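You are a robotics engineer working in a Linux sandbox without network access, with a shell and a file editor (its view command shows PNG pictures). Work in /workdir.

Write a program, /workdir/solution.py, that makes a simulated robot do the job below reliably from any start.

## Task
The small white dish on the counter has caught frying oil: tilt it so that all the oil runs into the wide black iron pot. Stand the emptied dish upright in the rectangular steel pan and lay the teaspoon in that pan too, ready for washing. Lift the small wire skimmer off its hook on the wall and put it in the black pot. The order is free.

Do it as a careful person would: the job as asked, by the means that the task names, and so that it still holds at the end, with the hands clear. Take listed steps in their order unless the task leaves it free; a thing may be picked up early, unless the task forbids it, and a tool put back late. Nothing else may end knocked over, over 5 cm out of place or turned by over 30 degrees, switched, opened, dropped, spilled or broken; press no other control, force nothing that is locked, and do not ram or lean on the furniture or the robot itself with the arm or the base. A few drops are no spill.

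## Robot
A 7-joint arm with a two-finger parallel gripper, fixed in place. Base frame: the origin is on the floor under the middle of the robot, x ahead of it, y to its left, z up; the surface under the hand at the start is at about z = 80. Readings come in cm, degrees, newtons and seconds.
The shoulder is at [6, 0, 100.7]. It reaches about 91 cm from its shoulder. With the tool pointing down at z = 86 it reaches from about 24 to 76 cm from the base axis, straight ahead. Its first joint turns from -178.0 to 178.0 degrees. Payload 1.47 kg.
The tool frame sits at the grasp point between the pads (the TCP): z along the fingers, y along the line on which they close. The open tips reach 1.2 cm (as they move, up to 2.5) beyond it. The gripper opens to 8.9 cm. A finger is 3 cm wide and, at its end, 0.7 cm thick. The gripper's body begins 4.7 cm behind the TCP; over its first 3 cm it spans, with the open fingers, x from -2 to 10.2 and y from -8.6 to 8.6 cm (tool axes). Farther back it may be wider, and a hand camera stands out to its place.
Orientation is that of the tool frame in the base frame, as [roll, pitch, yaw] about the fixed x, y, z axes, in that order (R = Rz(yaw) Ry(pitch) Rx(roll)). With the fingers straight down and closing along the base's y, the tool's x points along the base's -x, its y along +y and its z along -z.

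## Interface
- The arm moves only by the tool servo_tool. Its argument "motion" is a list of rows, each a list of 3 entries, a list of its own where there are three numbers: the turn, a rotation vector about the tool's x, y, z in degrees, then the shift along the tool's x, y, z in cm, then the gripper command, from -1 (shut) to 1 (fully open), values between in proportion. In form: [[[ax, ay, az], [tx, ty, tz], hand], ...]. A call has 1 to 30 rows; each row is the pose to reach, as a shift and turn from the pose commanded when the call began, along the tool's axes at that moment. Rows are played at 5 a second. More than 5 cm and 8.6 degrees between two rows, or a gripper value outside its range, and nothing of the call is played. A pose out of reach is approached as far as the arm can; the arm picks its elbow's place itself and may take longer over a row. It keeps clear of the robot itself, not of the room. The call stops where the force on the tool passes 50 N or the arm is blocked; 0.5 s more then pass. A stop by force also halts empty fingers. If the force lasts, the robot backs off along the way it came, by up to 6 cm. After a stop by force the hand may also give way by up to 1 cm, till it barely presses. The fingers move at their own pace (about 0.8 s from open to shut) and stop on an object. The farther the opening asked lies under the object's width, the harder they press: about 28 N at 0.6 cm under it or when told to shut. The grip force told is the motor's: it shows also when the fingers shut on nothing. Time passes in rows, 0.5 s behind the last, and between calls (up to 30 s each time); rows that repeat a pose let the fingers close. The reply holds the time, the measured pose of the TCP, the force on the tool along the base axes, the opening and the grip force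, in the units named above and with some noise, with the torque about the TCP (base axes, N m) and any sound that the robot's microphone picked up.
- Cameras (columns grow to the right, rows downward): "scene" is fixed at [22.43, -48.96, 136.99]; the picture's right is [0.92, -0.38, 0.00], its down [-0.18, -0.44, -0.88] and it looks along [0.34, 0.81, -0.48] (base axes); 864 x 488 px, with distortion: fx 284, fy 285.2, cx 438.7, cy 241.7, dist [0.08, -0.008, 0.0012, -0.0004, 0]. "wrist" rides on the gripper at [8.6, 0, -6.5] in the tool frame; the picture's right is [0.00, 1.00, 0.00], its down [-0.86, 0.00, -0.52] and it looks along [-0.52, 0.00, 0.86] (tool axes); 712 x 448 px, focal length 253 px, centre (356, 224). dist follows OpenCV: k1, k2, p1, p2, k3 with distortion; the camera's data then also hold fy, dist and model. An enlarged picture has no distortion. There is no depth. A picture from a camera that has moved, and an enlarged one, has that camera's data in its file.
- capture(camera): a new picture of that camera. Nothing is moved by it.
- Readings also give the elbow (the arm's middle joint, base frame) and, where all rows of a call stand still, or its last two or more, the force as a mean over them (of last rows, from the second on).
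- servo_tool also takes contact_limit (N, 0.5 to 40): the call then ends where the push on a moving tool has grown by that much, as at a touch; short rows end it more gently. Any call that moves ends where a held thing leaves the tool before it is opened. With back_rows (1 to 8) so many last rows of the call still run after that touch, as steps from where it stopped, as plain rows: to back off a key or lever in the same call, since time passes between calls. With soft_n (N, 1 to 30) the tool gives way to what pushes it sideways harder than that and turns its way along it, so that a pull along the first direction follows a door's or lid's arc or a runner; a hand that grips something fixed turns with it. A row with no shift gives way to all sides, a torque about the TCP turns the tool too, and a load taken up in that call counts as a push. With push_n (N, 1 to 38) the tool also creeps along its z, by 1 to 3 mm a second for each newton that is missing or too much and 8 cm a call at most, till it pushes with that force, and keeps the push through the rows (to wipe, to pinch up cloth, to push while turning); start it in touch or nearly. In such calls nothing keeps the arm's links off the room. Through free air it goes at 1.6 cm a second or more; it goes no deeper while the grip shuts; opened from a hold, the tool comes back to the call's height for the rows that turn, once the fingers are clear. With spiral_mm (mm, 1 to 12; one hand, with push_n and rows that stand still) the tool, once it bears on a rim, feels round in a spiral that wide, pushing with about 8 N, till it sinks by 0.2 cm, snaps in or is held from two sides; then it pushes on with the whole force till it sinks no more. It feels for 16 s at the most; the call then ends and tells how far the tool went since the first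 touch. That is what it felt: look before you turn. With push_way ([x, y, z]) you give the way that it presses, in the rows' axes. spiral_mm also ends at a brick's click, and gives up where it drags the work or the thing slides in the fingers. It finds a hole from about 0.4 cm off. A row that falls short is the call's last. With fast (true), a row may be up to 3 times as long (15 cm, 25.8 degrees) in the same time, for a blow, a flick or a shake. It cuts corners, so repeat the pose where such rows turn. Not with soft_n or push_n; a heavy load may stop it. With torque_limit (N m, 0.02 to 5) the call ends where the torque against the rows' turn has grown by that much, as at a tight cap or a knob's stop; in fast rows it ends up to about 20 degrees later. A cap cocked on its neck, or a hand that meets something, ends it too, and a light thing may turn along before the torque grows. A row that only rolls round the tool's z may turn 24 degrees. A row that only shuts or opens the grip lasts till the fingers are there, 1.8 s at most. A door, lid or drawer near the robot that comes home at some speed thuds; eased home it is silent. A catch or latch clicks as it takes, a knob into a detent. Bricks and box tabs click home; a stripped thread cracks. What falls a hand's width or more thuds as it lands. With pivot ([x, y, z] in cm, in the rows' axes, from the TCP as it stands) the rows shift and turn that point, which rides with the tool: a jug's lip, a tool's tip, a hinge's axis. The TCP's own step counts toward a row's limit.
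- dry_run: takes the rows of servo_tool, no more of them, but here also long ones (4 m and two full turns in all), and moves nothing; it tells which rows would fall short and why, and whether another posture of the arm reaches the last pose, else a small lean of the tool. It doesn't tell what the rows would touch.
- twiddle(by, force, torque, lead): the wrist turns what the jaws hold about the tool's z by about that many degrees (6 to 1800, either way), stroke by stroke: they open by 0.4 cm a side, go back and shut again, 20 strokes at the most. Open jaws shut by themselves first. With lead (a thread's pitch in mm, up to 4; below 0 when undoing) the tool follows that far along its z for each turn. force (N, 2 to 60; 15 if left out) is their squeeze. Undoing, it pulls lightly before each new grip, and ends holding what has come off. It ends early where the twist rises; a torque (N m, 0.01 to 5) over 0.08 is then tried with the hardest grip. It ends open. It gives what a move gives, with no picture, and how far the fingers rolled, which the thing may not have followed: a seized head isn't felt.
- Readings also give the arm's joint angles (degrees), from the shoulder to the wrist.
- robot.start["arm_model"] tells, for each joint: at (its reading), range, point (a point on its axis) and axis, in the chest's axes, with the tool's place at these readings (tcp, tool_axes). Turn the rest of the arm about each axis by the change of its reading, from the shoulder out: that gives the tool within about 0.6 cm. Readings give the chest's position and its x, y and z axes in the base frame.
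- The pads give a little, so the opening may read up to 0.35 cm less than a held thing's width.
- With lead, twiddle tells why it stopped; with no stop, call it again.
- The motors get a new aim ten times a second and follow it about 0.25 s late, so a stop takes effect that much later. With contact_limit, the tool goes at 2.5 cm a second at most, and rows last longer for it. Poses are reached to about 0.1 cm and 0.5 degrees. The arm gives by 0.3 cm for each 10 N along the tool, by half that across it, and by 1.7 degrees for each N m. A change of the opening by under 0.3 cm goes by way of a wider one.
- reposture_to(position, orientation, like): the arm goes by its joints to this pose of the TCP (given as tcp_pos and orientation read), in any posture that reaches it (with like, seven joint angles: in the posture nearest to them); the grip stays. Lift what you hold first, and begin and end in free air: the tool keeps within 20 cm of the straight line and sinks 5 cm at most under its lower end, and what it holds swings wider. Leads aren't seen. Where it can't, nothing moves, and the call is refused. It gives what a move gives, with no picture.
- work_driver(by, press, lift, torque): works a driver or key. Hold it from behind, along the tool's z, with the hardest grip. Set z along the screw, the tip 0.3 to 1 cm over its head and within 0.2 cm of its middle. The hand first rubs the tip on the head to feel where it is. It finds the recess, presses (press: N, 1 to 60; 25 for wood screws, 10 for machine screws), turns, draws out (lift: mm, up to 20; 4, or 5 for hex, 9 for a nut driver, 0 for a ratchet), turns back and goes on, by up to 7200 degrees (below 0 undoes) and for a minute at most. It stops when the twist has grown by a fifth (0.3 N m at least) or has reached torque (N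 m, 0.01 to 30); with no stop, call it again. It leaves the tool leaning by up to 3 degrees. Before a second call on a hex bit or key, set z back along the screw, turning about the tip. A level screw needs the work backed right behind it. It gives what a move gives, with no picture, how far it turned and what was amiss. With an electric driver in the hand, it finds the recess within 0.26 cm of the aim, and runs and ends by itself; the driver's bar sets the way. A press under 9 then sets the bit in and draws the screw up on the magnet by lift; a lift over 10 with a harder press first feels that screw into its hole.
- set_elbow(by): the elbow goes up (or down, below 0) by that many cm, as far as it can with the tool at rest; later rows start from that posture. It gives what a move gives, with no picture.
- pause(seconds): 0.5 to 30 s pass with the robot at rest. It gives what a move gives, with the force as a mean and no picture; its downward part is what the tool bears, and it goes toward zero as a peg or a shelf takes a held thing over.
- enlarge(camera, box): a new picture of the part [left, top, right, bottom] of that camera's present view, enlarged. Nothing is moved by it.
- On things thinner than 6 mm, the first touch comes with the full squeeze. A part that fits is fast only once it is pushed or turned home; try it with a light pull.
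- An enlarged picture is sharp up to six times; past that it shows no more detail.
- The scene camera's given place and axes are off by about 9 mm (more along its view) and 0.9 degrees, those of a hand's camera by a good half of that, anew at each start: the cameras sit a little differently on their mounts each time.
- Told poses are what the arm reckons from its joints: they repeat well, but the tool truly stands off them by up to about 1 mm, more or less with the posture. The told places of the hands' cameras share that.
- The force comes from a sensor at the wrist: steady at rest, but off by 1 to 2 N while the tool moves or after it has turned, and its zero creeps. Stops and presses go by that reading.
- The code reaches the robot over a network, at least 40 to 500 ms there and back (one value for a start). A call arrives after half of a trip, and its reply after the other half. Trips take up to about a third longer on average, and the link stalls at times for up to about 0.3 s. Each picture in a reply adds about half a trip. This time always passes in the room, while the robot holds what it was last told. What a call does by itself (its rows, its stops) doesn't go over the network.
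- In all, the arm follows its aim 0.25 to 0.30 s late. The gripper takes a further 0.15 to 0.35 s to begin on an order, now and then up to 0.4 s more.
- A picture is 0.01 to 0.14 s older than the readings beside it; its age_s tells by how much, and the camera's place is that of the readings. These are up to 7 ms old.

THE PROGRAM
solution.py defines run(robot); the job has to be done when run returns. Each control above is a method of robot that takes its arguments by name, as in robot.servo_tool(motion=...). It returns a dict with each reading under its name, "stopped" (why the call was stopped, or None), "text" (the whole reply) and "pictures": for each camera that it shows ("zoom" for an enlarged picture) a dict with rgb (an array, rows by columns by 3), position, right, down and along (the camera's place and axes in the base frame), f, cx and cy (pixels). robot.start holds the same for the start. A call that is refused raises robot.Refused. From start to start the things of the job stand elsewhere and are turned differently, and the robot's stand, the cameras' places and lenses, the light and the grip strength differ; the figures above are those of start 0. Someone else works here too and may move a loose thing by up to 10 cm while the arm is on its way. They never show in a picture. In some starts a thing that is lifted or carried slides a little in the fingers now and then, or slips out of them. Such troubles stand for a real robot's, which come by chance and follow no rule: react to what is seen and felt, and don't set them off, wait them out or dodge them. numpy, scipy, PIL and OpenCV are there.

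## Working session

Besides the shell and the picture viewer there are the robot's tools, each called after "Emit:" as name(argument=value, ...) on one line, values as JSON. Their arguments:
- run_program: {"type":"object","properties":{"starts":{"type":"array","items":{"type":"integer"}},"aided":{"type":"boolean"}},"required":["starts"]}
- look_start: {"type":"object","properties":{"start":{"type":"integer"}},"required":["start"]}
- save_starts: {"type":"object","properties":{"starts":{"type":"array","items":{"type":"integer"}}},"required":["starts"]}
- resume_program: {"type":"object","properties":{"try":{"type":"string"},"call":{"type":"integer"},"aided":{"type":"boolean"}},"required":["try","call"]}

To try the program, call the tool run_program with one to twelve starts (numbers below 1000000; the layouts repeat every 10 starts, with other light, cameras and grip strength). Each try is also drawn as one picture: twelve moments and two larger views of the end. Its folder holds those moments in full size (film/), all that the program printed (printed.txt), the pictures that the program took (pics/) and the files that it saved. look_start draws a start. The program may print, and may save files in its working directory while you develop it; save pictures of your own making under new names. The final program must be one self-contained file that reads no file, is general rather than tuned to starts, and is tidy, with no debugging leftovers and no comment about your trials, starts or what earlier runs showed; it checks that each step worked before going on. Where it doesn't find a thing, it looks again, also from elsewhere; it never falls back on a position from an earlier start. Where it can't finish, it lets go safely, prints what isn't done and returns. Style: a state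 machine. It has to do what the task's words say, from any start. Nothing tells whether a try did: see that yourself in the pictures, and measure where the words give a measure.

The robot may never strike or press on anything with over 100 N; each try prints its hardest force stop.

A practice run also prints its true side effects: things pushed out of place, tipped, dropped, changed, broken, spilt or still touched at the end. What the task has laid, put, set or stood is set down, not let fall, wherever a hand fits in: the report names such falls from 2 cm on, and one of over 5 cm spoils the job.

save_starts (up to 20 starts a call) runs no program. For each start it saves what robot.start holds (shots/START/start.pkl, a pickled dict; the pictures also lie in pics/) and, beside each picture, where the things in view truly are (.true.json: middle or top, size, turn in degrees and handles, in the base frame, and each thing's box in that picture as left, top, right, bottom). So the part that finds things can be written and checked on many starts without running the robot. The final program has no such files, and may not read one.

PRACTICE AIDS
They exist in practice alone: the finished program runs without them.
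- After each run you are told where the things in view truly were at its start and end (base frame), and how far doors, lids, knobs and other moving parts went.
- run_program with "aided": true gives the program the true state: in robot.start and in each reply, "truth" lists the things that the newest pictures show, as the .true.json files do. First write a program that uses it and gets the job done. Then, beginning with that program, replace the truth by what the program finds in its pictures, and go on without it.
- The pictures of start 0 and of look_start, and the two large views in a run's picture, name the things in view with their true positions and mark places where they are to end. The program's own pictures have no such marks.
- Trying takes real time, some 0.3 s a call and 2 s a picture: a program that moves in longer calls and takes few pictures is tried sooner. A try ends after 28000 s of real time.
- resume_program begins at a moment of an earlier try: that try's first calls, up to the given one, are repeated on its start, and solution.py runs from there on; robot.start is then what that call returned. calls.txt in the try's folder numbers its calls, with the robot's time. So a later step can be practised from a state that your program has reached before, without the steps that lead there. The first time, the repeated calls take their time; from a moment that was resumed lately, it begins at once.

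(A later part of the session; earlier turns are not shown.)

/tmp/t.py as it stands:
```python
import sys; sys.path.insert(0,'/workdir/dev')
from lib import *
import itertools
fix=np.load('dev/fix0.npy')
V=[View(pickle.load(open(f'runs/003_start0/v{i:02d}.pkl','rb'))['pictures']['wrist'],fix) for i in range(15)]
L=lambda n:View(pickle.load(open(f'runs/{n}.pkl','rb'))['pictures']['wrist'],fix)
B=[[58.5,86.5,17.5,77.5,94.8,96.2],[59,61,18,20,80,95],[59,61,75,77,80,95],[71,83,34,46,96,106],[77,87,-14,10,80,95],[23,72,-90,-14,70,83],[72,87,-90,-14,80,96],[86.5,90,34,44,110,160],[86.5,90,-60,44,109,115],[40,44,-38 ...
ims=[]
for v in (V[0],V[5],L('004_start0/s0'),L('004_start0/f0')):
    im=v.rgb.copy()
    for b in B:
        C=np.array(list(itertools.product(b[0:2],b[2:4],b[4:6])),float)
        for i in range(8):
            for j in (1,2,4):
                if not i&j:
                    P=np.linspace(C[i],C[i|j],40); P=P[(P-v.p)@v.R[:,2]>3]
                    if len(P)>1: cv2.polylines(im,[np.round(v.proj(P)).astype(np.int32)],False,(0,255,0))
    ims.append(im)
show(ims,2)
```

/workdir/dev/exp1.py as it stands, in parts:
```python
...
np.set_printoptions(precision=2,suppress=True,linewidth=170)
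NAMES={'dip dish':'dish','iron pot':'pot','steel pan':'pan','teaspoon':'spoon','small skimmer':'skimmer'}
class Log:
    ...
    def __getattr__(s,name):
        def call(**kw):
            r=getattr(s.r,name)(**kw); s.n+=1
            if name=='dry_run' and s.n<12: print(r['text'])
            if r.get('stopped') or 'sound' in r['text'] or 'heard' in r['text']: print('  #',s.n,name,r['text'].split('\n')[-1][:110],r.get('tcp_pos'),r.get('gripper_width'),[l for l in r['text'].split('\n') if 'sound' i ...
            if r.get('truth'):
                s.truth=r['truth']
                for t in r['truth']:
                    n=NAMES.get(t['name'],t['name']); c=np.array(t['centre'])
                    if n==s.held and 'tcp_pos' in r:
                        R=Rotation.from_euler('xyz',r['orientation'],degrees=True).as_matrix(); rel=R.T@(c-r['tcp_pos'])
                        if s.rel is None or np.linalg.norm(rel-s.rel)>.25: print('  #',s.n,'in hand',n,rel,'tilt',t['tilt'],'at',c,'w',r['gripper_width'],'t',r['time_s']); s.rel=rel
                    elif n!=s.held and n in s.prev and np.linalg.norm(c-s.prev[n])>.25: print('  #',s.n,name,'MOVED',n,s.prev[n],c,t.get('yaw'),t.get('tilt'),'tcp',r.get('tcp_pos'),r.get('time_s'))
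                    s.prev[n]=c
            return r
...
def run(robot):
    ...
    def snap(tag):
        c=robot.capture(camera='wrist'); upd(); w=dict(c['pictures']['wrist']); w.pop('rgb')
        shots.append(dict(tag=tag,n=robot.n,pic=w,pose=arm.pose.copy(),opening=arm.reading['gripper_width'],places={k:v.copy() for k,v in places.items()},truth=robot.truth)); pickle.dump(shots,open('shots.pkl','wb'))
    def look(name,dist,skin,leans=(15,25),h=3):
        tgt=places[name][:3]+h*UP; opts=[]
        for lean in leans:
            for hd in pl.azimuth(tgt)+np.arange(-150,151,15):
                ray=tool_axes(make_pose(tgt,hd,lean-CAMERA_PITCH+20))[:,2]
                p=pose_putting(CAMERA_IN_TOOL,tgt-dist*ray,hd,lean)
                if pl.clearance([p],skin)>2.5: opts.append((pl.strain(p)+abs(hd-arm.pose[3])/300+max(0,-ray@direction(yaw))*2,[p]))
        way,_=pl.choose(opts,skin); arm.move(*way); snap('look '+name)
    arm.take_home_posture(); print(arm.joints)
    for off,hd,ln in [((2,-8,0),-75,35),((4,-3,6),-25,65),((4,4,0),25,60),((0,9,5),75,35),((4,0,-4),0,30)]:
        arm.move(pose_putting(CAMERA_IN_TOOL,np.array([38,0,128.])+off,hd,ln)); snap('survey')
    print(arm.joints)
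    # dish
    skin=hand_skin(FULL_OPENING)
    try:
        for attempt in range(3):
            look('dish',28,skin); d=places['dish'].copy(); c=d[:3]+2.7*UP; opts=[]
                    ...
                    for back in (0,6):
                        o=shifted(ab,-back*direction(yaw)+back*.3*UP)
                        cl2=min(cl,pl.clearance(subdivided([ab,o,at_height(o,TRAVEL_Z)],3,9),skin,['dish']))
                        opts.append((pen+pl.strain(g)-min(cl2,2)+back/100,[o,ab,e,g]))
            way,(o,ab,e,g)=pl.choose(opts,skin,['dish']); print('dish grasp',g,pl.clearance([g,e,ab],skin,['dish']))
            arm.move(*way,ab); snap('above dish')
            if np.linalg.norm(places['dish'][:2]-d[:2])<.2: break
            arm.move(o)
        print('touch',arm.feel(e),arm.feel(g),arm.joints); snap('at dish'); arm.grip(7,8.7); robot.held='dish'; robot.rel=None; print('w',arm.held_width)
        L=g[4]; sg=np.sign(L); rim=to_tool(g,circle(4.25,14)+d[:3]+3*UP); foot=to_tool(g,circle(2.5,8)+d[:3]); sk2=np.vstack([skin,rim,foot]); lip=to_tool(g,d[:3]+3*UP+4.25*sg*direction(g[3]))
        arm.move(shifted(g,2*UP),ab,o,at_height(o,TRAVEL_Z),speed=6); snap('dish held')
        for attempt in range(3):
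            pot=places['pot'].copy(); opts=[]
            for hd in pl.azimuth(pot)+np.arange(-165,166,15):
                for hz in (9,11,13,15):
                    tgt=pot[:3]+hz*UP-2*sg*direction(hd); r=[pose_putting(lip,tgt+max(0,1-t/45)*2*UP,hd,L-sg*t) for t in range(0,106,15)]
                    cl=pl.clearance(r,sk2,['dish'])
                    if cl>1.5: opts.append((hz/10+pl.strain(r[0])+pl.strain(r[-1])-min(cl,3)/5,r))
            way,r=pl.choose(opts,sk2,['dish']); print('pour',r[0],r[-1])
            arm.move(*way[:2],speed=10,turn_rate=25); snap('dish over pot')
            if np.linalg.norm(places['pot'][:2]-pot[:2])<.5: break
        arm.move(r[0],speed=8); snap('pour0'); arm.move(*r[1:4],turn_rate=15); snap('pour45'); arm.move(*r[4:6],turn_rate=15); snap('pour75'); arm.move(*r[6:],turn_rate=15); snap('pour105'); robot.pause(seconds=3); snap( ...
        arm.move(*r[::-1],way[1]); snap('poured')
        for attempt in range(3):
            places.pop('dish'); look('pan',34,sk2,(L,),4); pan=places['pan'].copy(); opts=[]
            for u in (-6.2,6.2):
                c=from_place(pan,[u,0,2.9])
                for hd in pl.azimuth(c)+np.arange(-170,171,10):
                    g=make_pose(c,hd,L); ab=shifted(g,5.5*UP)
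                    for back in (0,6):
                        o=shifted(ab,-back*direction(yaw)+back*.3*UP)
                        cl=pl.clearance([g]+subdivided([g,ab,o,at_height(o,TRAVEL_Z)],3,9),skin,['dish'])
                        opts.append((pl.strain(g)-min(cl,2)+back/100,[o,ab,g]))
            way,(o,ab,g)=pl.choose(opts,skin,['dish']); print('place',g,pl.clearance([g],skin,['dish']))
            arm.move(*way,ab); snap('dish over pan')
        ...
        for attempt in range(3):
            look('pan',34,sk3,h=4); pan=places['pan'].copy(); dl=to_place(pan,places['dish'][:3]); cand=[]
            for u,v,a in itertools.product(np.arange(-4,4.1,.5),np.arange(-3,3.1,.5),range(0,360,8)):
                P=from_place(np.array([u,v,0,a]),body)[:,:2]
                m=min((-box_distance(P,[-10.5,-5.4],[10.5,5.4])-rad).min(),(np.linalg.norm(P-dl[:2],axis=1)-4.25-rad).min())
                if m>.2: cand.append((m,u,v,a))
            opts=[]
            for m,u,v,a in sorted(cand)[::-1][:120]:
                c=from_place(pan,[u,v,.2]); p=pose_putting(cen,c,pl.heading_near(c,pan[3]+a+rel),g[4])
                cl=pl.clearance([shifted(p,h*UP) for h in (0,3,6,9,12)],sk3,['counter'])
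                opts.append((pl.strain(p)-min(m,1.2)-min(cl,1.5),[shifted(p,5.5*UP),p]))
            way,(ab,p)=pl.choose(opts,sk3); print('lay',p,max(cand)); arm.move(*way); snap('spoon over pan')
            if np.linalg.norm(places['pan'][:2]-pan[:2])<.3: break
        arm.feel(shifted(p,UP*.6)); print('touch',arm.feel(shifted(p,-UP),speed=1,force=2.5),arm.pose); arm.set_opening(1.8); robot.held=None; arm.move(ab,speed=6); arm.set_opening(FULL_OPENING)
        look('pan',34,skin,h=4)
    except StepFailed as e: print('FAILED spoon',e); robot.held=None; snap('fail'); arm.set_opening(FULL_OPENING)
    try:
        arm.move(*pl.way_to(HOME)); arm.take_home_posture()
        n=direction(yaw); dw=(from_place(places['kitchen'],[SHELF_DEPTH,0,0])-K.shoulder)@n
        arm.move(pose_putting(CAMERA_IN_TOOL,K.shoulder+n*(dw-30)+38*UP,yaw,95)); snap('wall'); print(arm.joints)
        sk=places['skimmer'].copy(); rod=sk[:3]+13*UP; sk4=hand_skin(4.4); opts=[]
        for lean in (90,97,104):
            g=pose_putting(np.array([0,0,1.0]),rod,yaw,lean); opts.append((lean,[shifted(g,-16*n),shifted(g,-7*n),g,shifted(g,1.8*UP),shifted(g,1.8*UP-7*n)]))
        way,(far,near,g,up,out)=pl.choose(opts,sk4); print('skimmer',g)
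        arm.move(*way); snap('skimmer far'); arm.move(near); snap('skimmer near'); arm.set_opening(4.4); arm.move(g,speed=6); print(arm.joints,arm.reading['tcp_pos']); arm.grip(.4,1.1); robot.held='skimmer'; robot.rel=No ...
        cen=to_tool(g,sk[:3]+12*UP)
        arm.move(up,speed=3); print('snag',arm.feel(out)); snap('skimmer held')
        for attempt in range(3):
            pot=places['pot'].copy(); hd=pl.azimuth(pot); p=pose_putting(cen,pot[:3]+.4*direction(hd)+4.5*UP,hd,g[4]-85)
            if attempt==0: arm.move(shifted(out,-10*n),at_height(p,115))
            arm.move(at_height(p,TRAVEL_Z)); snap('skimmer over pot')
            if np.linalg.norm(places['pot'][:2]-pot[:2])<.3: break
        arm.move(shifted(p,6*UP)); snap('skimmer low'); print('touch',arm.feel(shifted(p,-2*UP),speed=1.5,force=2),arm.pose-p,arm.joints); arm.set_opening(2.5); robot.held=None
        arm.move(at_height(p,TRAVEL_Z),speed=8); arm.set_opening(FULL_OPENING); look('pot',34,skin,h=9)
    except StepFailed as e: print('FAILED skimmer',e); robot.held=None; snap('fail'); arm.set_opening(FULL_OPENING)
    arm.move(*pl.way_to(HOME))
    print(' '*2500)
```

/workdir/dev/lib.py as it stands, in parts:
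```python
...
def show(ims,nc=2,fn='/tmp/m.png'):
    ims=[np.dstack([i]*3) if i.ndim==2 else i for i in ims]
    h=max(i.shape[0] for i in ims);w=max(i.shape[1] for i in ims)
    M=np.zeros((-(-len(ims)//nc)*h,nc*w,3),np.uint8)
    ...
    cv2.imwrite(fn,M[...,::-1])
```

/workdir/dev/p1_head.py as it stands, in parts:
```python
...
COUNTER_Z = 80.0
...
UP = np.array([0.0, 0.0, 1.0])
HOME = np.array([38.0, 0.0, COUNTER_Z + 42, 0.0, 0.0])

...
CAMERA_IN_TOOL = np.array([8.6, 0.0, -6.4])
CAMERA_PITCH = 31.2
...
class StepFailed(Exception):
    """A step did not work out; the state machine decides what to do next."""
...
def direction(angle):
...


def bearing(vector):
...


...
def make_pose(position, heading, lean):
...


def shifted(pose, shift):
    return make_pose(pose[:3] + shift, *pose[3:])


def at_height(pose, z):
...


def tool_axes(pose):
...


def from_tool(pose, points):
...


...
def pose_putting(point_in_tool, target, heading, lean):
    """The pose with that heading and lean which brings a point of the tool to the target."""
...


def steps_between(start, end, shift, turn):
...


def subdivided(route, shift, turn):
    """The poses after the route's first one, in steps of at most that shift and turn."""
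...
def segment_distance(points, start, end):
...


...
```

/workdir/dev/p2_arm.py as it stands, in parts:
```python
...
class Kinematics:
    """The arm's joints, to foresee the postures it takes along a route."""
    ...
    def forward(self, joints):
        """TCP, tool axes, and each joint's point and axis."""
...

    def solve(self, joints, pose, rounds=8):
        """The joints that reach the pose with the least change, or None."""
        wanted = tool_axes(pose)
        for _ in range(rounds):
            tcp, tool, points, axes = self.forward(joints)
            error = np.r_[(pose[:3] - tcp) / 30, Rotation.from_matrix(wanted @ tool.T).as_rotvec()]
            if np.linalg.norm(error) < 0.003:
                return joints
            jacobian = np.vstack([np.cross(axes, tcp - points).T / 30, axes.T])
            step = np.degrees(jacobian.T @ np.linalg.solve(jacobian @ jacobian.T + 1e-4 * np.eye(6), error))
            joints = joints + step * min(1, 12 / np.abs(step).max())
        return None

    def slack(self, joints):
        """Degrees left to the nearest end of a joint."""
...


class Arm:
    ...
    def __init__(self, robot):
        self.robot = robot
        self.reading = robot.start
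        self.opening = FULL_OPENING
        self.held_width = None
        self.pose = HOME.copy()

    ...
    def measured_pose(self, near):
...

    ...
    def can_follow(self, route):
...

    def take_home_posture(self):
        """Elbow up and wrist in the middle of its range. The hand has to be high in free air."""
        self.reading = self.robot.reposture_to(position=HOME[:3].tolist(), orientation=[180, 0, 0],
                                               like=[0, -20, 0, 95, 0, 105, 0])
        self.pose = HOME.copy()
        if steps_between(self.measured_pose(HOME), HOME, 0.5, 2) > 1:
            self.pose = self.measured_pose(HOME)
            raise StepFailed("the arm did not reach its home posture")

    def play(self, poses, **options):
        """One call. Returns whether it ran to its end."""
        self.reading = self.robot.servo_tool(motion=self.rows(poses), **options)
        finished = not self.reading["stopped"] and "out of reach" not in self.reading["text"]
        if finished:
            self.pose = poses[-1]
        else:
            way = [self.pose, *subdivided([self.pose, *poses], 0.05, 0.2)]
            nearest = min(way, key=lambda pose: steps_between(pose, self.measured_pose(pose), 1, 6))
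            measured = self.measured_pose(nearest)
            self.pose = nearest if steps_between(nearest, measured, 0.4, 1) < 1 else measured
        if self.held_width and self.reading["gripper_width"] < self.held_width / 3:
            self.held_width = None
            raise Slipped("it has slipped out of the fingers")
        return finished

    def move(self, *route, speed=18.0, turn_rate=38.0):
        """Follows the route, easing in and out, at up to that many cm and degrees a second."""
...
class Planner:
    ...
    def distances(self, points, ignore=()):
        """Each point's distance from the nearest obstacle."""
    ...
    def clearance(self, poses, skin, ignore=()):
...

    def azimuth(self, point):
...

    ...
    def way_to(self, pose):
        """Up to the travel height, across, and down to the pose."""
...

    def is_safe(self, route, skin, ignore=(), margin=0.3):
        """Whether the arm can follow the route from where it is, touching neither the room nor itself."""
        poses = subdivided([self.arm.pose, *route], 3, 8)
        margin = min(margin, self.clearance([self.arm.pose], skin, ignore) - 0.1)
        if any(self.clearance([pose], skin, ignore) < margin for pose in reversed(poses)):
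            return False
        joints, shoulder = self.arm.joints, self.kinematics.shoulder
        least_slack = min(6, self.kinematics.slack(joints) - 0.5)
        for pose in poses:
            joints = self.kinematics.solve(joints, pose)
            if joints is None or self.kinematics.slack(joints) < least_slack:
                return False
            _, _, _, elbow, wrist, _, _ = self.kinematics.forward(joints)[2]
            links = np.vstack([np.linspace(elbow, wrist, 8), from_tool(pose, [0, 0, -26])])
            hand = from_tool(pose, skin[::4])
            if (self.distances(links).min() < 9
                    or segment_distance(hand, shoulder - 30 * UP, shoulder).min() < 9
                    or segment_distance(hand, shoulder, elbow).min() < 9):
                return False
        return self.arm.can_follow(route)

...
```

```bash
cd /workdir; cut -c1-400 runs/005_start0/printed.txt | sed 's/ *$//'
```

```text
[ -0.7 -22.4   0.4  96.4   0.2 106.1  -0.4]
[ 29.1 -57.9 -15.2 140.4 -23.4  68.2  20.8]
dish grasp [47.   20.   82.7  15.98 30.  ] 1.8425601969134604
touch False False [  5.3   5.6  11.5 144.5 -83.    1.3  83.1]
w 8.33
  # 22 in hand dish [-0.58  0.06  1.11] tilt 0 at [ 44.7  19.3 101.8] w 8.33 t 42.6
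pour [ 58.61   8.46  94.7  -72.39  30.  ] [ 60.14   3.63  97.18 -72.39 -75.  ]
[-30.3  47.3  17.4  72.1  47.9 107.4  54.5]
place [47.42 36.38 82.9  11.27 30.  ] 0.3863921584088189
  # 46 servo_tool MOVED skimmer [ 84.1  25.  130.6] [52.  75.  80.9] -90.0 0 tcp [47.38, 36.36, 88.37] 88.0
  # 47 capture MOVED skimmer [52.  75.  80.9] [ 84.1  25.  130.6] -90.0 0 tcp None None
  # 47 capture MOVED skimmer [ 84.1  25.  130.6] [52.  75.  80.9] -90.0 0 tcp None None
  # 48 servo_tool MOVED skimmer [52.  75.  80.9] [ 84.1  25.  130.6] -90.0 0 tcp [47.45, 36.41, 83.93] 91.2
  # 48 servo_tool MOVED skimmer [ 84.1  25.  130.6] [52.  75.  80.9] -90.0 0 tcp [47.45, 36.41, 83.93] 91.2
  # 49 servo_tool stopped in row 6: the force on the tool changed by as much as was asked; the commanded pose now lies on the ro [47.48, 36.43, 83.13] 8.33 []
  # 49 servo_tool MOVED skimmer [52.  75.  80.9] [ 84.1  25.  130.6] -90.0 0 tcp [47.48, 36.43, 83.13] 93.3
  # 49 servo_tool MOVED skimmer [ 84.1  25.  130.6] [52.  75.  80.9] -90.0 0 tcp [47.48, 36.43, 83.13] 93.3
touch True [47.42 36.38 83.14 11.27 30.  ] [ 28.7  17.6  13.1 126.2 -63.3  20.1  86.5]
  # 50 servo_tool MOVED skimmer [52.  75.  80.9] [ 84.1  25.  130.6] -90.0 0 tcp [47.48, 36.43, 83.13] 94.7
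  # 50 servo_tool MOVED skimmer [ 84.1  25.  130.6] [52.  75.  80.9] -90.0 0 tcp [47.48, 36.43, 83.13] 94.7
  # 51 capture MOVED skimmer [52.  75.  80.9] [ 84.1  25.  130.6] -90.0 0 tcp None None
  # 51 capture MOVED skimmer [ 84.1  25.  130.6] [52.  75.  80.9] -90.0 0 tcp None None
  # 52 servo_tool MOVED skimmer [52.  75.  80.9] [ 84.1  25.  130.6] -90.0 0 tcp [47.45, 36.33, 88.41] 98.0
  # 52 servo_tool MOVED skimmer [ 84.1  25.  130.6] [52.  75.  80.9] -90.0 0 tcp [47.45, 36.33, 88.41] 98.0
[{'name': 'dip dish', 'centre': [47.5, 36.3, 81.9], 'size': [8.5, 8.3, 3.0], 'yaw': -95.0, 'tilt': 0, 'foot_top_z': [80.4, 83.4]}, {'name': 'iron pot', 'centre': [60.5, 2.5, 84.8], 'size': [28.0, 27.3, 9.6], 'yaw': 0.0, 'tilt': 0, 'foot_top_z': [80.0, 89.6]}]
  # 53 dry_run MOVED skimmer [52.  75.  80.9] [ 84.1  25.  130.6] -90.0 0 tcp None None
  # 53 dry_run MOVED skimmer [ 84.1  25.  130.6] [52.  75.  80.9] -90.0 0 tcp None None
  # 54 servo_tool MOVED skimmer [52.  75.  80.9] [ 84.1  25.  130.6] -90.0 0 tcp [23.84, 14.99, 100.47] 102.7
spoon [ 32.1   12.05  82.6  -10.     0.  ]
  # 61 servo_tool stopped in row 6: the force on the tool changed by as much as was asked; the commanded pose now lies on the ro [32.17, 12.09, 82.44] 3.0 []
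True [ 32.1   12.05  82.46 -10.     0.  ]
[32.13, 12.06, 82.64]
w 0.65
  # 64 in hand spoon [-0.41  0.02  1.96] tilt 0 at [31.7 12.1 87.7] w 0.65 t 119.9
lay [ 38.48  40.74  82.86 119.     0.  ] (np.float64(0.873288486245162), np.float64(-3.0), np.float64(0.0), 216)
  # 70 servo_tool MOVED skimmer [ 84.1  25.  130.6] [52.  75.  80.9] -90.0 0 tcp [38.5, 40.78, 88.34] 132.3
  # 71 capture MOVED skimmer [52.  75.  80.9] [ 84.1  25.  130.6] -90.0 0 tcp None None
  # 71 capture MOVED skimmer [ 84.1  25.  130.6] [52.  75.  80.9] -90.0 0 tcp None None
  # 72 servo_tool MOVED skimmer [52.  75.  80.9] [ 84.1  25.  130.6] -90.0 0 tcp [38.5, 40.78, 83.45] 135.7
  # 72 servo_tool MOVED skimmer [ 84.1  25.  130.6] [52.  75.  80.9] -90.0 0 tcp [38.5, 40.78, 83.45] 135.7
  # 73 servo_tool stopped in row 4: the force on the tool changed by as much as was asked; the commanded pose now lies on the ro [38.53, 40.82, 83.06] 0.65 []
  # 73 servo_tool MOVED skimmer [52.  75.  80.9] [ 84.1  25.  130.6] -90.0 0 tcp [38.53, 40.82, 83.06] 137.3
  # 73 servo_tool MOVED skimmer [ 84.1  25.  130.6] [52.  75.  80.9] -90.0 0 tcp [38.53, 40.82, 83.06] 137.3
touch True [ 38.48  40.74  83.06 119.     0.  ]
  # 74 servo_tool MOVED skimmer [52.  75.  80.9] [ 84.1  25.  130.6] -90.0 0 tcp [38.5, 40.74, 83.05] 138.8
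  # 74 servo_tool MOVED skimmer [ 84.1  25.  130.6] [52.  75.  80.9] -90.0 0 tcp [38.5, 40.74, 83.05] 138.8
  # 75 servo_tool MOVED skimmer [52.  75.  80.9] [ 84.1  25.  130.6] -90.0 0 tcp [38.48, 40.76, 88.39] 141.3
  # 75 servo_tool MOVED skimmer [ 84.1  25.  130.6] [52.  75.  80.9] -90.0 0 tcp [38.48, 40.76, 88.39] 141.3
  # 76 servo_tool MOVED skimmer [52.  75.  80.9] [ 84.1  25.  130.6] -90.0 0 tcp [38.48, 40.75, 88.37] 143.1
  # 76 servo_tool MOVED skimmer [ 84.1  25.  130.6] [52.  75.  80.9] -90.0 0 tcp [38.48, 40.75, 88.37] 143.1
  # 77 dry_run MOVED skimmer [52.  75.  80.9] [ 84.1  25.  130.6] -90.0 0 tcp None None
  # 77 dry_run MOVED skimmer [ 84.1  25.  130.6] [52.  75.  80.9] -90.0 0 tcp None None
  # 78 servo_tool MOVED skimmer [52.  75.  80.9] [ 84.1  25.  130.6] -90.0 0 tcp [42.21, 30.09, 109.54] 146.8
[  2.3 -10.4  -2.2 128.9  -0.4 -33.5   0. ]
FAILED skimmer there is no clear way to move
```

```bash
cd /workdir; cat > dev/sh.py <<'EOF'
import sys,pickle,cv2,numpy as np,re,glob
sys.path.insert(0,'/workdir/dev')
from lib import show
pat=sys.argv[1]; sc=float(sys.argv[2]); nc=int(sys.argv[3]); ims=[]
for d in sys.argv[4:]:
    for s in pickle.load(open(d+'/shots.pkl','rb')):
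        if re.search(pat,s['tag']+' #%d'%s['n']):
            im=cv2.imread(glob.glob(f"{d}/pics/{s['n']:03d}_*.png")[0])[...,::-1]; im=cv2.resize(im,None,fx=sc,fy=sc,interpolation=cv2.INTER_AREA)
            cv2.putText(im,f"{d.split('_')[-1][5:]} #{s['n']} {s['tag']}",(3,12),0,.42,(0,255,0)); ims.append(im)
show(ims,nc)
EOF
python3 dev/sh.py 'dish|pour|spoon|#79' .5 4 runs/005_start0
```

```text
Traceback (most recent call last):
  File "/workdir/dev/sh.py", line 8, in <module>
    im=cv2.imread(glob.glob(f"{d}/pics/{s['n']:03d}_*.png")[0])[...,::-1]; im=cv2.resize(im,None,fx=sc,fy=sc,interpolation=cv2.INTER_AREA)
                  ~~~~~~~~~~~~~~~~~~~~~~~~~~~~~~~~~~~~~~~~~^^^
IndexError: list index out of range
```

View /tmp/m.png

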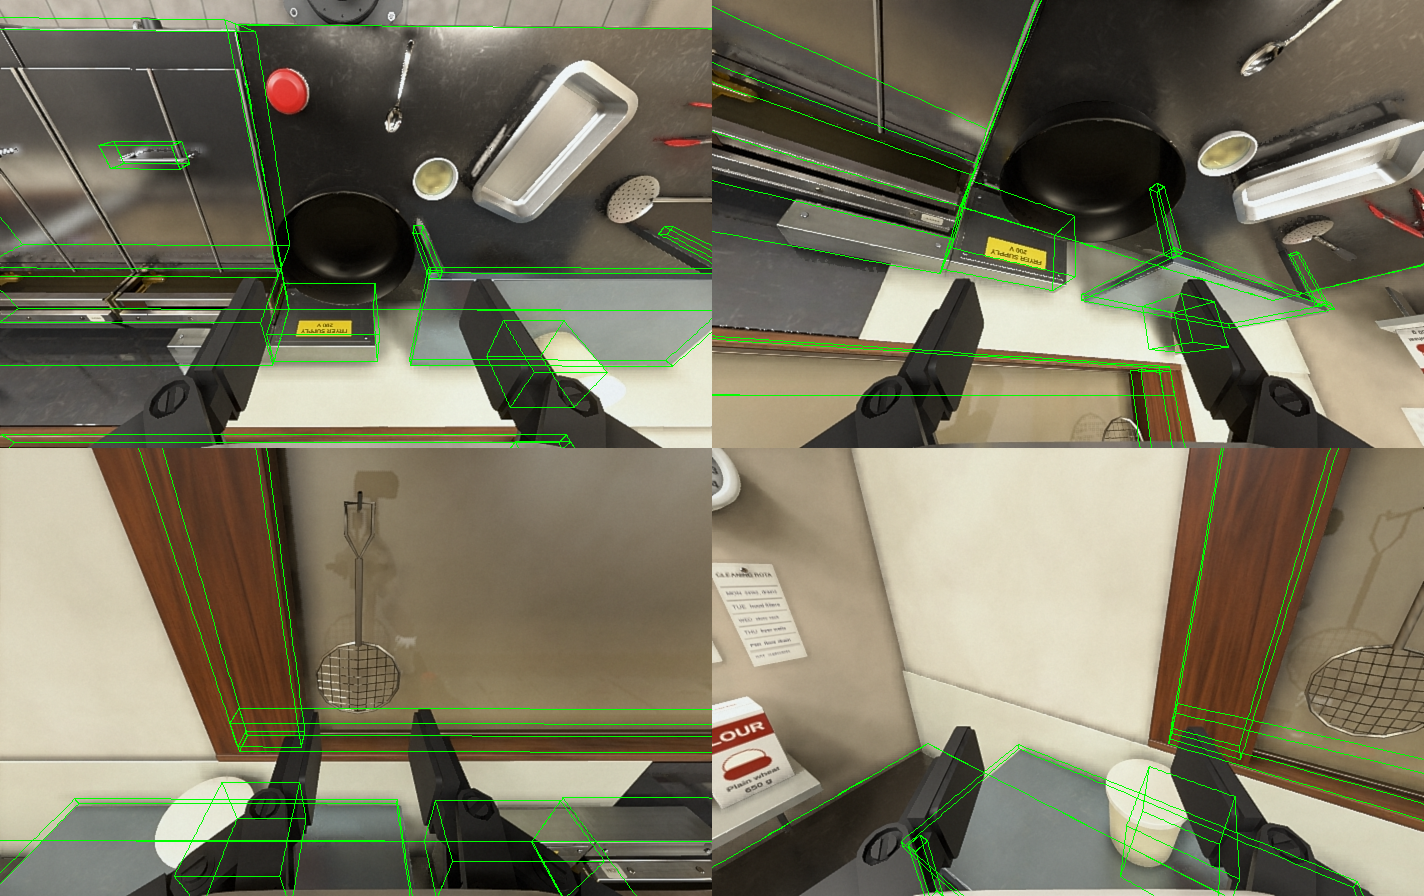

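```bash
cd /workdir; ls runs/005_start0/pics/*.png | xargs -n1 basename | tr '\n' ' '; cat > dev/sh.py <<'EOF'
import sys,pickle,cv2,numpy as np,re,glob,os
sys.path.insert(0,'/workdir/dev')
from lib import show
def shots(d,pat=''):
    S=pickle.load(open(d+'/shots.pkl','rb')); fs=sorted(f for f in glob.glob(d+'/pics/*.png') if 'scene' not in f)[1:]
    for s,f in zip(S,fs):
        if re.search(pat,s['tag']+' #%d'%s['n']):
            s['pic']['rgb']=np.ascontiguousarray(cv2.imread(f)[...,::-1]); s['run']=d; s['label']=f"{d.rstrip('/').split('_')[-1][5:]} #{s['n']} {s['tag']}"; yield s
if __name__=='__main__':
    if os.path.exists('/tmp/m.png'): os.remove('/tmp/m.png')
    pat=sys.argv[1]; sc=float(sys.argv[2]); nc=int(sys.argv[3]); ims=[]
    for d in sys.argv[4:]:
        for s in shots(d,pat):
            im=cv2.resize(s['pic']['rgb'],None,fx=sc,fy=sc,interpolation=cv2.INTER_AREA)
            cv2.putText(im,s['label'],(3,12),0,.42,(0,255,0)); ims.append(im)
    show(ims,nc)
EOF
python3 dev/sh.py 'dish|pour|spoon|#79' .5 4 runs/005_start0
```

```text
000_scene.png 000_wrist.png 004_wrist.png 006_wrist.png 009_wrist.png 011_wrist.png 014_wrist.png 017_wrist.png 021_wrist.png 025_wrist.png 029_wrist.png 033_wrist.png 035_wrist.png 038_wrist.png 040_wrist.png 043_wrist.png 045_wrist.png 046_scene.png 049_wrist.png 053_wrist.png 059_wrist.png 064_wrist.png 069_wrist.png 073_wrist.png 082_wrist.png 085_wrist.png 089_wrist.png 099_wrist.png 104_wrist.png 105_wrist.png 
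```

View /tmp/m.png

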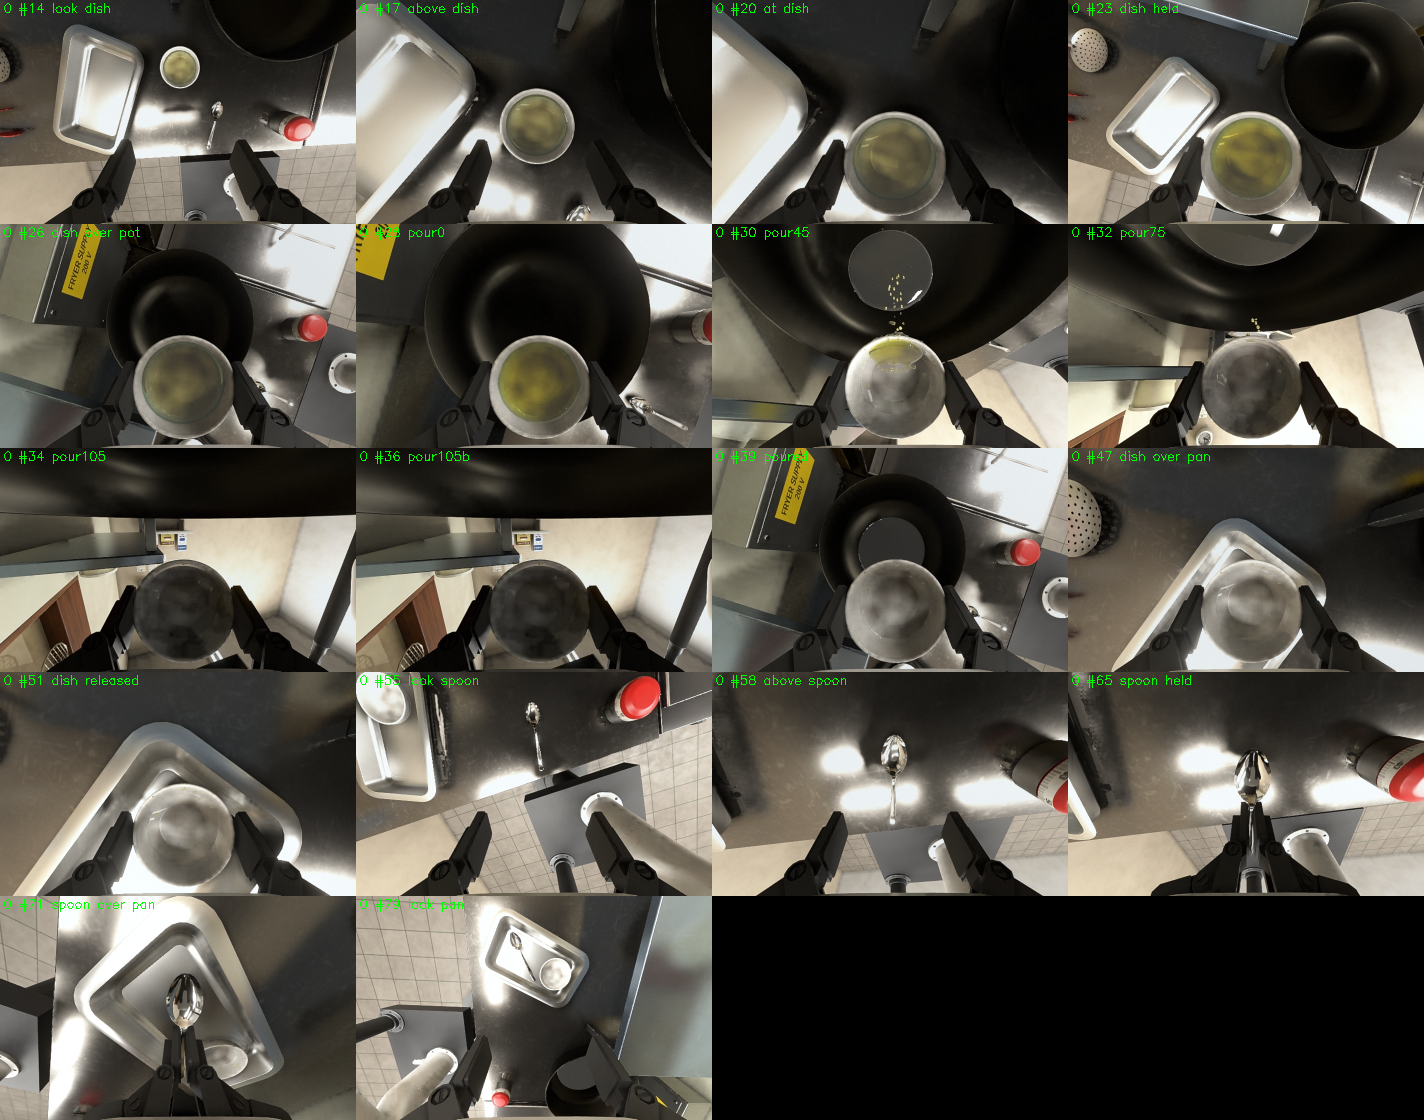

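```bash
cd /workdir; tail -8 runs/005_start0/calls.txt; cat dev/p1_head.py dev/p2_arm.py > /tmp/t.py; cat >> /tmp/t.py <<'EOF'
import pickle
np.set_printoptions(precision=1,suppress=True,linewidth=170)
st=pickle.load(open('shots/0/start.pkl','rb')); K=Kinematics(st)
q=np.array([ 2.3,-10.4,-2.2,128.9,-0.4,-33.5,0]); p=pose_putting(CAMERA_IN_TOOL,K.shoulder+[50.5,0,38],0,95)
for sk in ([84.1,25],[89.1,10]):
  for lean in (90,100):
    g=pose_putting(np.array([0,0,1.0]),np.r_[sk,131.6],0,lean);n=direction(0)
    j=q
    for pose in subdivided([p,shifted(g,-16*n),shifted(g,-7*n),g,shifted(g,1.8*UP)],3,8):
        j=K.solve(j,pose)
        if j is None: print(pose,None); break
    print(pose,j)
EOF
python3 /tmp/t.py
```

```text
78 146.8 s servo_tool
79 147.2 s capture
80 151.4 s servo_tool
81 152.6 s reposture_to
82 156.6 s servo_tool
83 157.0 s capture
84 157.7 s capture
85 161.9 s servo_tool
[ 76.1  25.  131.6   0.   90. ] None
[ 76.1  25.  131.6   0.   90. ] None
[ 80.8  25.  131.4   0.  100. ] None
[ 80.8  25.  131.4   0.  100. ] None
[ 83.4  10.  131.6   0.   90. ] None
[ 83.4  10.  131.6   0.   90. ] None
[ 88.1  10.  133.2   0.  100. ] [ 23.1  54.2 -31.2  38.   53.8  -9.1 -29.4]
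```

```bash
cd /workdir; cat dev/p1_head.py dev/p2_arm.py > /tmp/t.py; cat >> /tmp/t.py <<'EOF'
import pickle
np.set_printoptions(precision=0,suppress=True,linewidth=170)
st=pickle.load(open('shots/0/start.pkl','rb')); K=Kinematics(st)
q=np.array([-0.7,-22.4,0.4,96.4,0.2,106.1,-0.4]); 
def sim(route):
    j=q;mx=0;sl=99
    for pose in subdivided(route,2,6):
        k=K.solve(j,pose,30)
        if k is None: return 'X'
        mx=max(mx,abs(k-j).max()); sl=min(sl,K.slack(k)); j=k
    return f'{mx:.0f}/{sl:.0f}'
n=direction(0)
for sk in ([79,30],[84.1,25],[84.1,10],[89.1,10],[89.1,15],[84,-10]):
  for wl,wz in ((115,36),):
   for lean in (82,90,100):
    out=[]
    for hf in (0,.5,1):
      for fl in (90,105,120):
        az=bearing(np.r_[sk,0]-K.shoulder); hd=hf*az
        p=pose_putting(CAMERA_IN_TOOL,K.shoulder+[45,0,wz],0,wl)
        g=pose_putting(np.array([0,0,1.0]),np.r_[sk,131.6],hd,lean)
        ray=tool_axes(make_pose([0,0,0],az,fl-CAMERA_PITCH+12))[:,2]
        far=pose_putting(CAMERA_IN_TOOL,np.r_[sk,131]-27*ray,az,fl)
        pot=np.array([sk[0]-23.6,sk[1]-22.5,112]); e=make_pose(pot,bearing(pot-K.shoulder),lean-85)
        out.append(sim([HOME,p,far,shifted(g,-7*n),g,shifted(g,1.8*UP),shifted(g,1.8*UP-7*n),e]))
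    print(sk,lean,*[o.rjust(7) for o in out])
EOF
python3 /tmp/t.py
```

```text
[79, 30] 82       X       X       X       X       X       X   30/30   26/30   32/13
[79, 30] 90       X       X       X       X       X       X   30/30   27/30   26/13
[79, 30] 100       X       X       X    17/6    21/2    21/1   51/30   50/30   50/13
[84.1, 25] 82       X       X       X       X   53/30   44/16   11/30   12/30   17/16
[84.1, 25] 90       X       X       X       X   43/30   44/16   12/30   11/30   11/16
[84.1, 25] 100       X       X       X       X       X       X   28/30   27/30   27/16
[84.1, 10] 82       X       X   62/13       X   42/30   44/13   13/30   12/30   12/13
[84.1, 10] 90       X   42/30   39/13   35/30   25/30   25/13   18/30   16/30   16/13
[84.1, 10] 100       X       X       X   54/30   48/30   48/13   60/30   59/30   59/13
[89.1, 10] 82       X       X       X       X       X       X       X       X       X
[89.1, 10] 90   12/30   18/30   20/18   11/30   11/30   11/18   11/30   11/30   11/18
[89.1, 10] 100   27/30   26/30   27/18   16/30   16/30   16/18   11/30   11/30   11/18
[89.1, 15] 82       X       X       X   19/29   20/29   24/19   18/30   18/30   18/19
[89.1, 15] 90   21/30   40/30   46/19   12/30   15/30   17/19   12/30   12/30   12/19
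[89.1, 15] 100       X       X       X   23/30   22/30   23/19   13/30   13/30   13/19
[84, -10] 82       X       X       X       X       X       X       X       X       X
[84, -10] 90       X   44/30   41/13   37/30   23/30   22/13   12/30   12/30   12/13
[84, -10] 100       X       X       X   38/30   32/30   31/13   13/30   11/30   11/13
```

```bash
cd /workdir; cat dev/p1_head.py dev/p2_arm.py > /tmp/t.py; cat >> /tmp/t.py <<'EOF'
import pickle
np.set_printoptions(precision=0,suppress=True,linewidth=170)
st=pickle.load(open('shots/0/start.pkl','rb')); K=Kinematics(st)
def sim(j,route):
    mx=0;sl=99
    for pose in subdivided(route,2,6):
        k=K.solve(j,pose,30)
        if k is None: return 'X'
        mx=max(mx,abs(k-j).max()); sl=min(sl,K.slack(k)); j=k
    return f'{mx:.0f}/{sl:.0f}'
n=direction(0)
Q=[K.solve(np.array(x,float),HOME,99) for x in ([120,30,-115,96,25,105,5],[-120,30,115,96,-25,105,-5],[100,45,-110,96,45,105,5],[-100,45,110,96,-45,105,-5])]
for q in Q: print(q,K.forward(q)[2][3])
for sk in ([79,30],[84.1,25],[84.1,10],[89.1,10],[89.1,15],[84,-10]):
   for lean in (90,98):
    out=[]
    for q in Q:
      for hf in (0,.5,1):
        fl=105;wl,wz=110,36
        az=bearing(np.r_[sk,0]-K.shoulder); hd=hf*az
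        p=pose_putting(CAMERA_IN_TOOL,K.shoulder+[45,0,wz],0,wl)
        g=pose_putting(np.array([0,0,1.0]),np.r_[sk,131.6],hd,lean)
        ray=tool_axes(make_pose([0,0,0],hd,fl-CAMERA_PITCH+12))[:,2]
        far=pose_putting(CAMERA_IN_TOOL,np.r_[sk,131]-27*ray,hd,fl)
        pot=np.array([sk[0]-23.6,sk[1]-22.5,112]); e=make_pose(pot,bearing(pot-K.shoulder),lean-85)
        out.append(sim(q,[HOME,p,far,shifted(g,-7*n),g,shifted(g,1.8*UP),shifted(g,1.8*UP-7*n),e]))
      out.append('|')
    print(sk,lean,*[o.rjust(6) if o!='|' else o for o in out])
EOF
python3 /tmp/t.py
```

```text
[ 126.   30. -148.   96.   16.  109.  -19.] [  2.  10. 128.]
[-126.   30.  148.   96.  -16.  109.   19.] [  2. -10. 128.]
[ 111.   36. -142.   95.   23.  113.  -27.] [  4.  14. 127.]
[-111.   36.  142.   95.  -23.  113.   27.] [  4. -14. 127.]
[79, 30] 90      X      X   31/6 |   31/7   31/7   31/2 |      X      X   15/9 |  15/11  15/11   15/8 |
[79, 30] 98      X 40/-22   47/6 |   31/7  31/-3   49/2 |      X  22/-7   15/9 |  18/11  15/11   20/8 |
[84.1, 25] 90      X      X   31/4 |   31/7      X   31/1 |      X      X   15/7 |  15/11  15/11   15/6 |
[84.1, 25] 98      X      X   31/4 |   31/7      X   31/1 |      X      X   15/7 |  15/11  15/11   15/6 |
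[84.1, 10] 90      X      X   31/5 |      X   31/7   31/4 |      X   19/5   15/9 |  15/11  15/11   15/8 |
[84.1, 10] 98      X      X   51/5 |      X   36/7   48/4 |      X   28/5   16/9 |  15/11  15/11   17/8 |
[89.1, 10] 90      X  38/-4   31/2 |   31/7   31/7   31/1 |  40/-0   20/3   15/6 |  15/11  15/10   15/6 |
[89.1, 10] 98      X      X   31/2 |   31/7   31/7   31/1 |      X   22/3   15/6 |  15/11  15/10   15/6 |
[89.1, 15] 90      X      X   31/2 |      X   31/7   31/0 |      X   29/1   15/6 |  15/11  15/10   15/5 |
[89.1, 15] 98      X      X   31/2 |      X   31/7   31/0 |      X   28/1   18/6 |  15/11  15/10   20/5 |
[84, -10] 90      X   31/7   31/4 |      X      X   31/5 |  15/11  15/11   15/8 |      X   19/5   15/9 |
[84, -10] 98      X   31/7   37/4 |      X      X   37/5 |  15/11  15/11   16/8 |      X   23/5   15/9 |
```

```bash
cd /workdir; python3 - <<'EOF'
s=open('dev/p2_arm.py').read()
i=s.index('    def is_safe(')
s=s[:i]+'''    def effort(self, route, skin, ignore):
        """A cost for swinging joints fast or near their ends; endless where the arm can't follow or would touch."""
        poses = subdivided([self.arm.pose, *route], 2.5, 7)
        margin = min(0.2, self.clearance([self.arm.pose], skin, ignore) - 0.1)
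        if any(self.clearance([pose], skin, ignore) < margin for pose in reversed(poses)):
            return np.inf
        joints, shoulder = self.arm.joints, self.kinematics.shoulder
        least_slack = min(6, self.kinematics.slack(joints) - 0.5)
        effort = 0.0
        for pose in poses:
            before, joints = joints, self.kinematics.solve(joints, pose)
            if joints is None or self.kinematics.slack(joints) < least_slack:
                return np.inf
            elbow, wrist = self.kinematics.forward(joints)[2][3:5]
            links = np.vstack([np.linspace(elbow, wrist, 8), from_tool(pose, [0, 0, -26])])
            hand = from_tool(pose, skin[::4])
            if (self.distances(links).min() < 8
                    or segment_distance(hand, shoulder - 30 * UP, shoulder).min() < 9
                    or segment_distance(hand, shoulder, elbow).min() < 9):
                return np.inf
            effort = max(effort, (np.abs(joints - before).max() - 14) / 30, (20 - self.kinematics.slack(joints)) / 30)
        return effort

    def choose(self, options, skin, ignore=(), purpose="move"):
        """Of (cost, route) options, the cheapest that the arm can follow: the way to its start, and the route."""
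        rated = []
        for cost, route in sorted(options, key=lambda option: option[0])[:80]:
            if len(rated) >= 12 or sum(total < cost for total, _, _ in rated) >= 3:
                break
            way = self.way_to(route[0])
            total = cost + self.effort([*way, *route], skin, ignore)
            if total < np.inf:
                rated.append((total, way, route))
        for _, way, route in sorted(rated, key=lambda option: option[0]):
            if self.arm.can_follow([*way, *route]):
                return way, route
        raise StepFailed(f"there is no clear way to {purpose}")


'''
i=s.index('    def take_home_posture'); j=s.index('    def play(')
s=s[:i]+'''    def take_home_posture(self, azimuth):
        """Elbow up and wrist in the middle of its range. The hand has to be high in free air."""
        home = home_pose(azimuth)
        self.reading = self.robot.reposture_to(position=home[:3].tolist(), orientation=[180, 0, float(azimuth)],
                                               like=[float(azimuth), -22, 0, 96, 0, 106, 0])
        self.pose = self.measured_pose(home)
        if steps_between(self.pose, home, 0.5, 2) > 1:
            raise StepFailed("the arm did not reach its home posture")
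        self.pose = home

'''+s[j:]
s=s.replace('self.pose = HOME.copy()','self.pose = self.measured_pose(home_pose(0))').replace('rounds=8','rounds=12')
open('dev/p2_arm.py','w').write(s)
s=open('dev/p1_head.py').read()
s=s.replace('HOME = np.array([38.0, 0.0, COUNTER_Z + 42, 0.0, 0.0])','SHOULDER = np.array([6.0, 0.0, 100.7])')
s=s.replace('''def shifted(''','''def home_pose(azimuth):
    return make_pose(SHOULDER + 32 * direction(azimuth) + 21 * UP, azimuth, 0)


def shifted(''')
open('dev/p1_head.py','w').write(s)
s=open('dev/exp1.py').read()
s=s.replace("'small skimmer':'skimmer'}","'small skimmer':'skimmer','skimmer':'big'}")
s=s.replace("    arm.take_home_posture(); print","    arm.take_home_posture(0); print")
s=s.replace("arm.move(*pl.way_to(HOME)); arm.take_home_posture()","arm.move(*pl.way_to(home_pose(yaw))); arm.take_home_posture(yaw)")
s=s.replace("K.shoulder+n*(dw-30)+38*UP,yaw,95","K.shoulder+n*(dw-38)+36*UP,yaw,105")
s=s.replace("""        for lean in (90,97,104):
            g=pose_putting(np.array([0,0,1.0]),rod,yaw,lean); opts.append((lean,[shifted(g,-16*n),shifted(g,-7*n),g,shifted(g,1.8*UP),shifted(g,1.8*UP-7*n)]))""",
"""        az=pl.azimuth(rod); arm.move(home_pose(az)); arm.take_home_posture(az); ra=direction(az)
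        for lean in (90,98,106):
            g=pose_putting(np.array([0,0,1.0]),rod,az,lean); opts.append((lean/100,[shifted(g,-19*ra),shifted(g,-7*ra),g,shifted(g,1.8*UP),shifted(g,1.8*UP-4.5*n)]))""")
s=s.replace("arm.move(shifted(out,-10*n),at_height(p,115))","arm.move(make_pose(out[:3]-14*ra-8*UP,az,45),at_height(p,112))")
s=s.replace("    arm.move(*pl.way_to(HOME))\n","    print('cpu',time.process_time(),'wall',time.time()-T0)\n").replace("import pickle","import pickle,time; T0=time.time()").replace("if name=='dry_run' and s.n<12: print(r['text'])","if name=='dry_run' and (s.n<14 or 'short' in r['text']): print(r['text'][:150])")
s=s.replace("[u,0,2.9]","[u,0,3.1]").replace("[u,v,.2]","[u,v,.4]").replace("(-6.2,6.2)","(-6.4,6.4)").replace("range(0,106,15)","range(0,91,15)")
s=s.replace("snap('pour0'); arm.move(*r[1:4],turn_rate=15); snap('pour45'); arm.move(*r[4:6],turn_rate=15); snap('pour75'); arm.move(*r[6:],turn_rate=15); snap('pour105'); robot.pause(seconds=3); snap('pour105b'); robot.capture(camera='scene');","arm.move(*r[1:],turn_rate=18); robot.pause(seconds=3);").replace(" snap('at dish');","").replace("; snap('skimmer gripped')","")
open('dev/exp1.py','w').write(s)
EOF
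cat dev/p1_head.py dev/p2_arm.py dev/exp1.py > solution.py; grep -n HOME solution.py; python3 -c "import solution"
```

```text
(no output)
```

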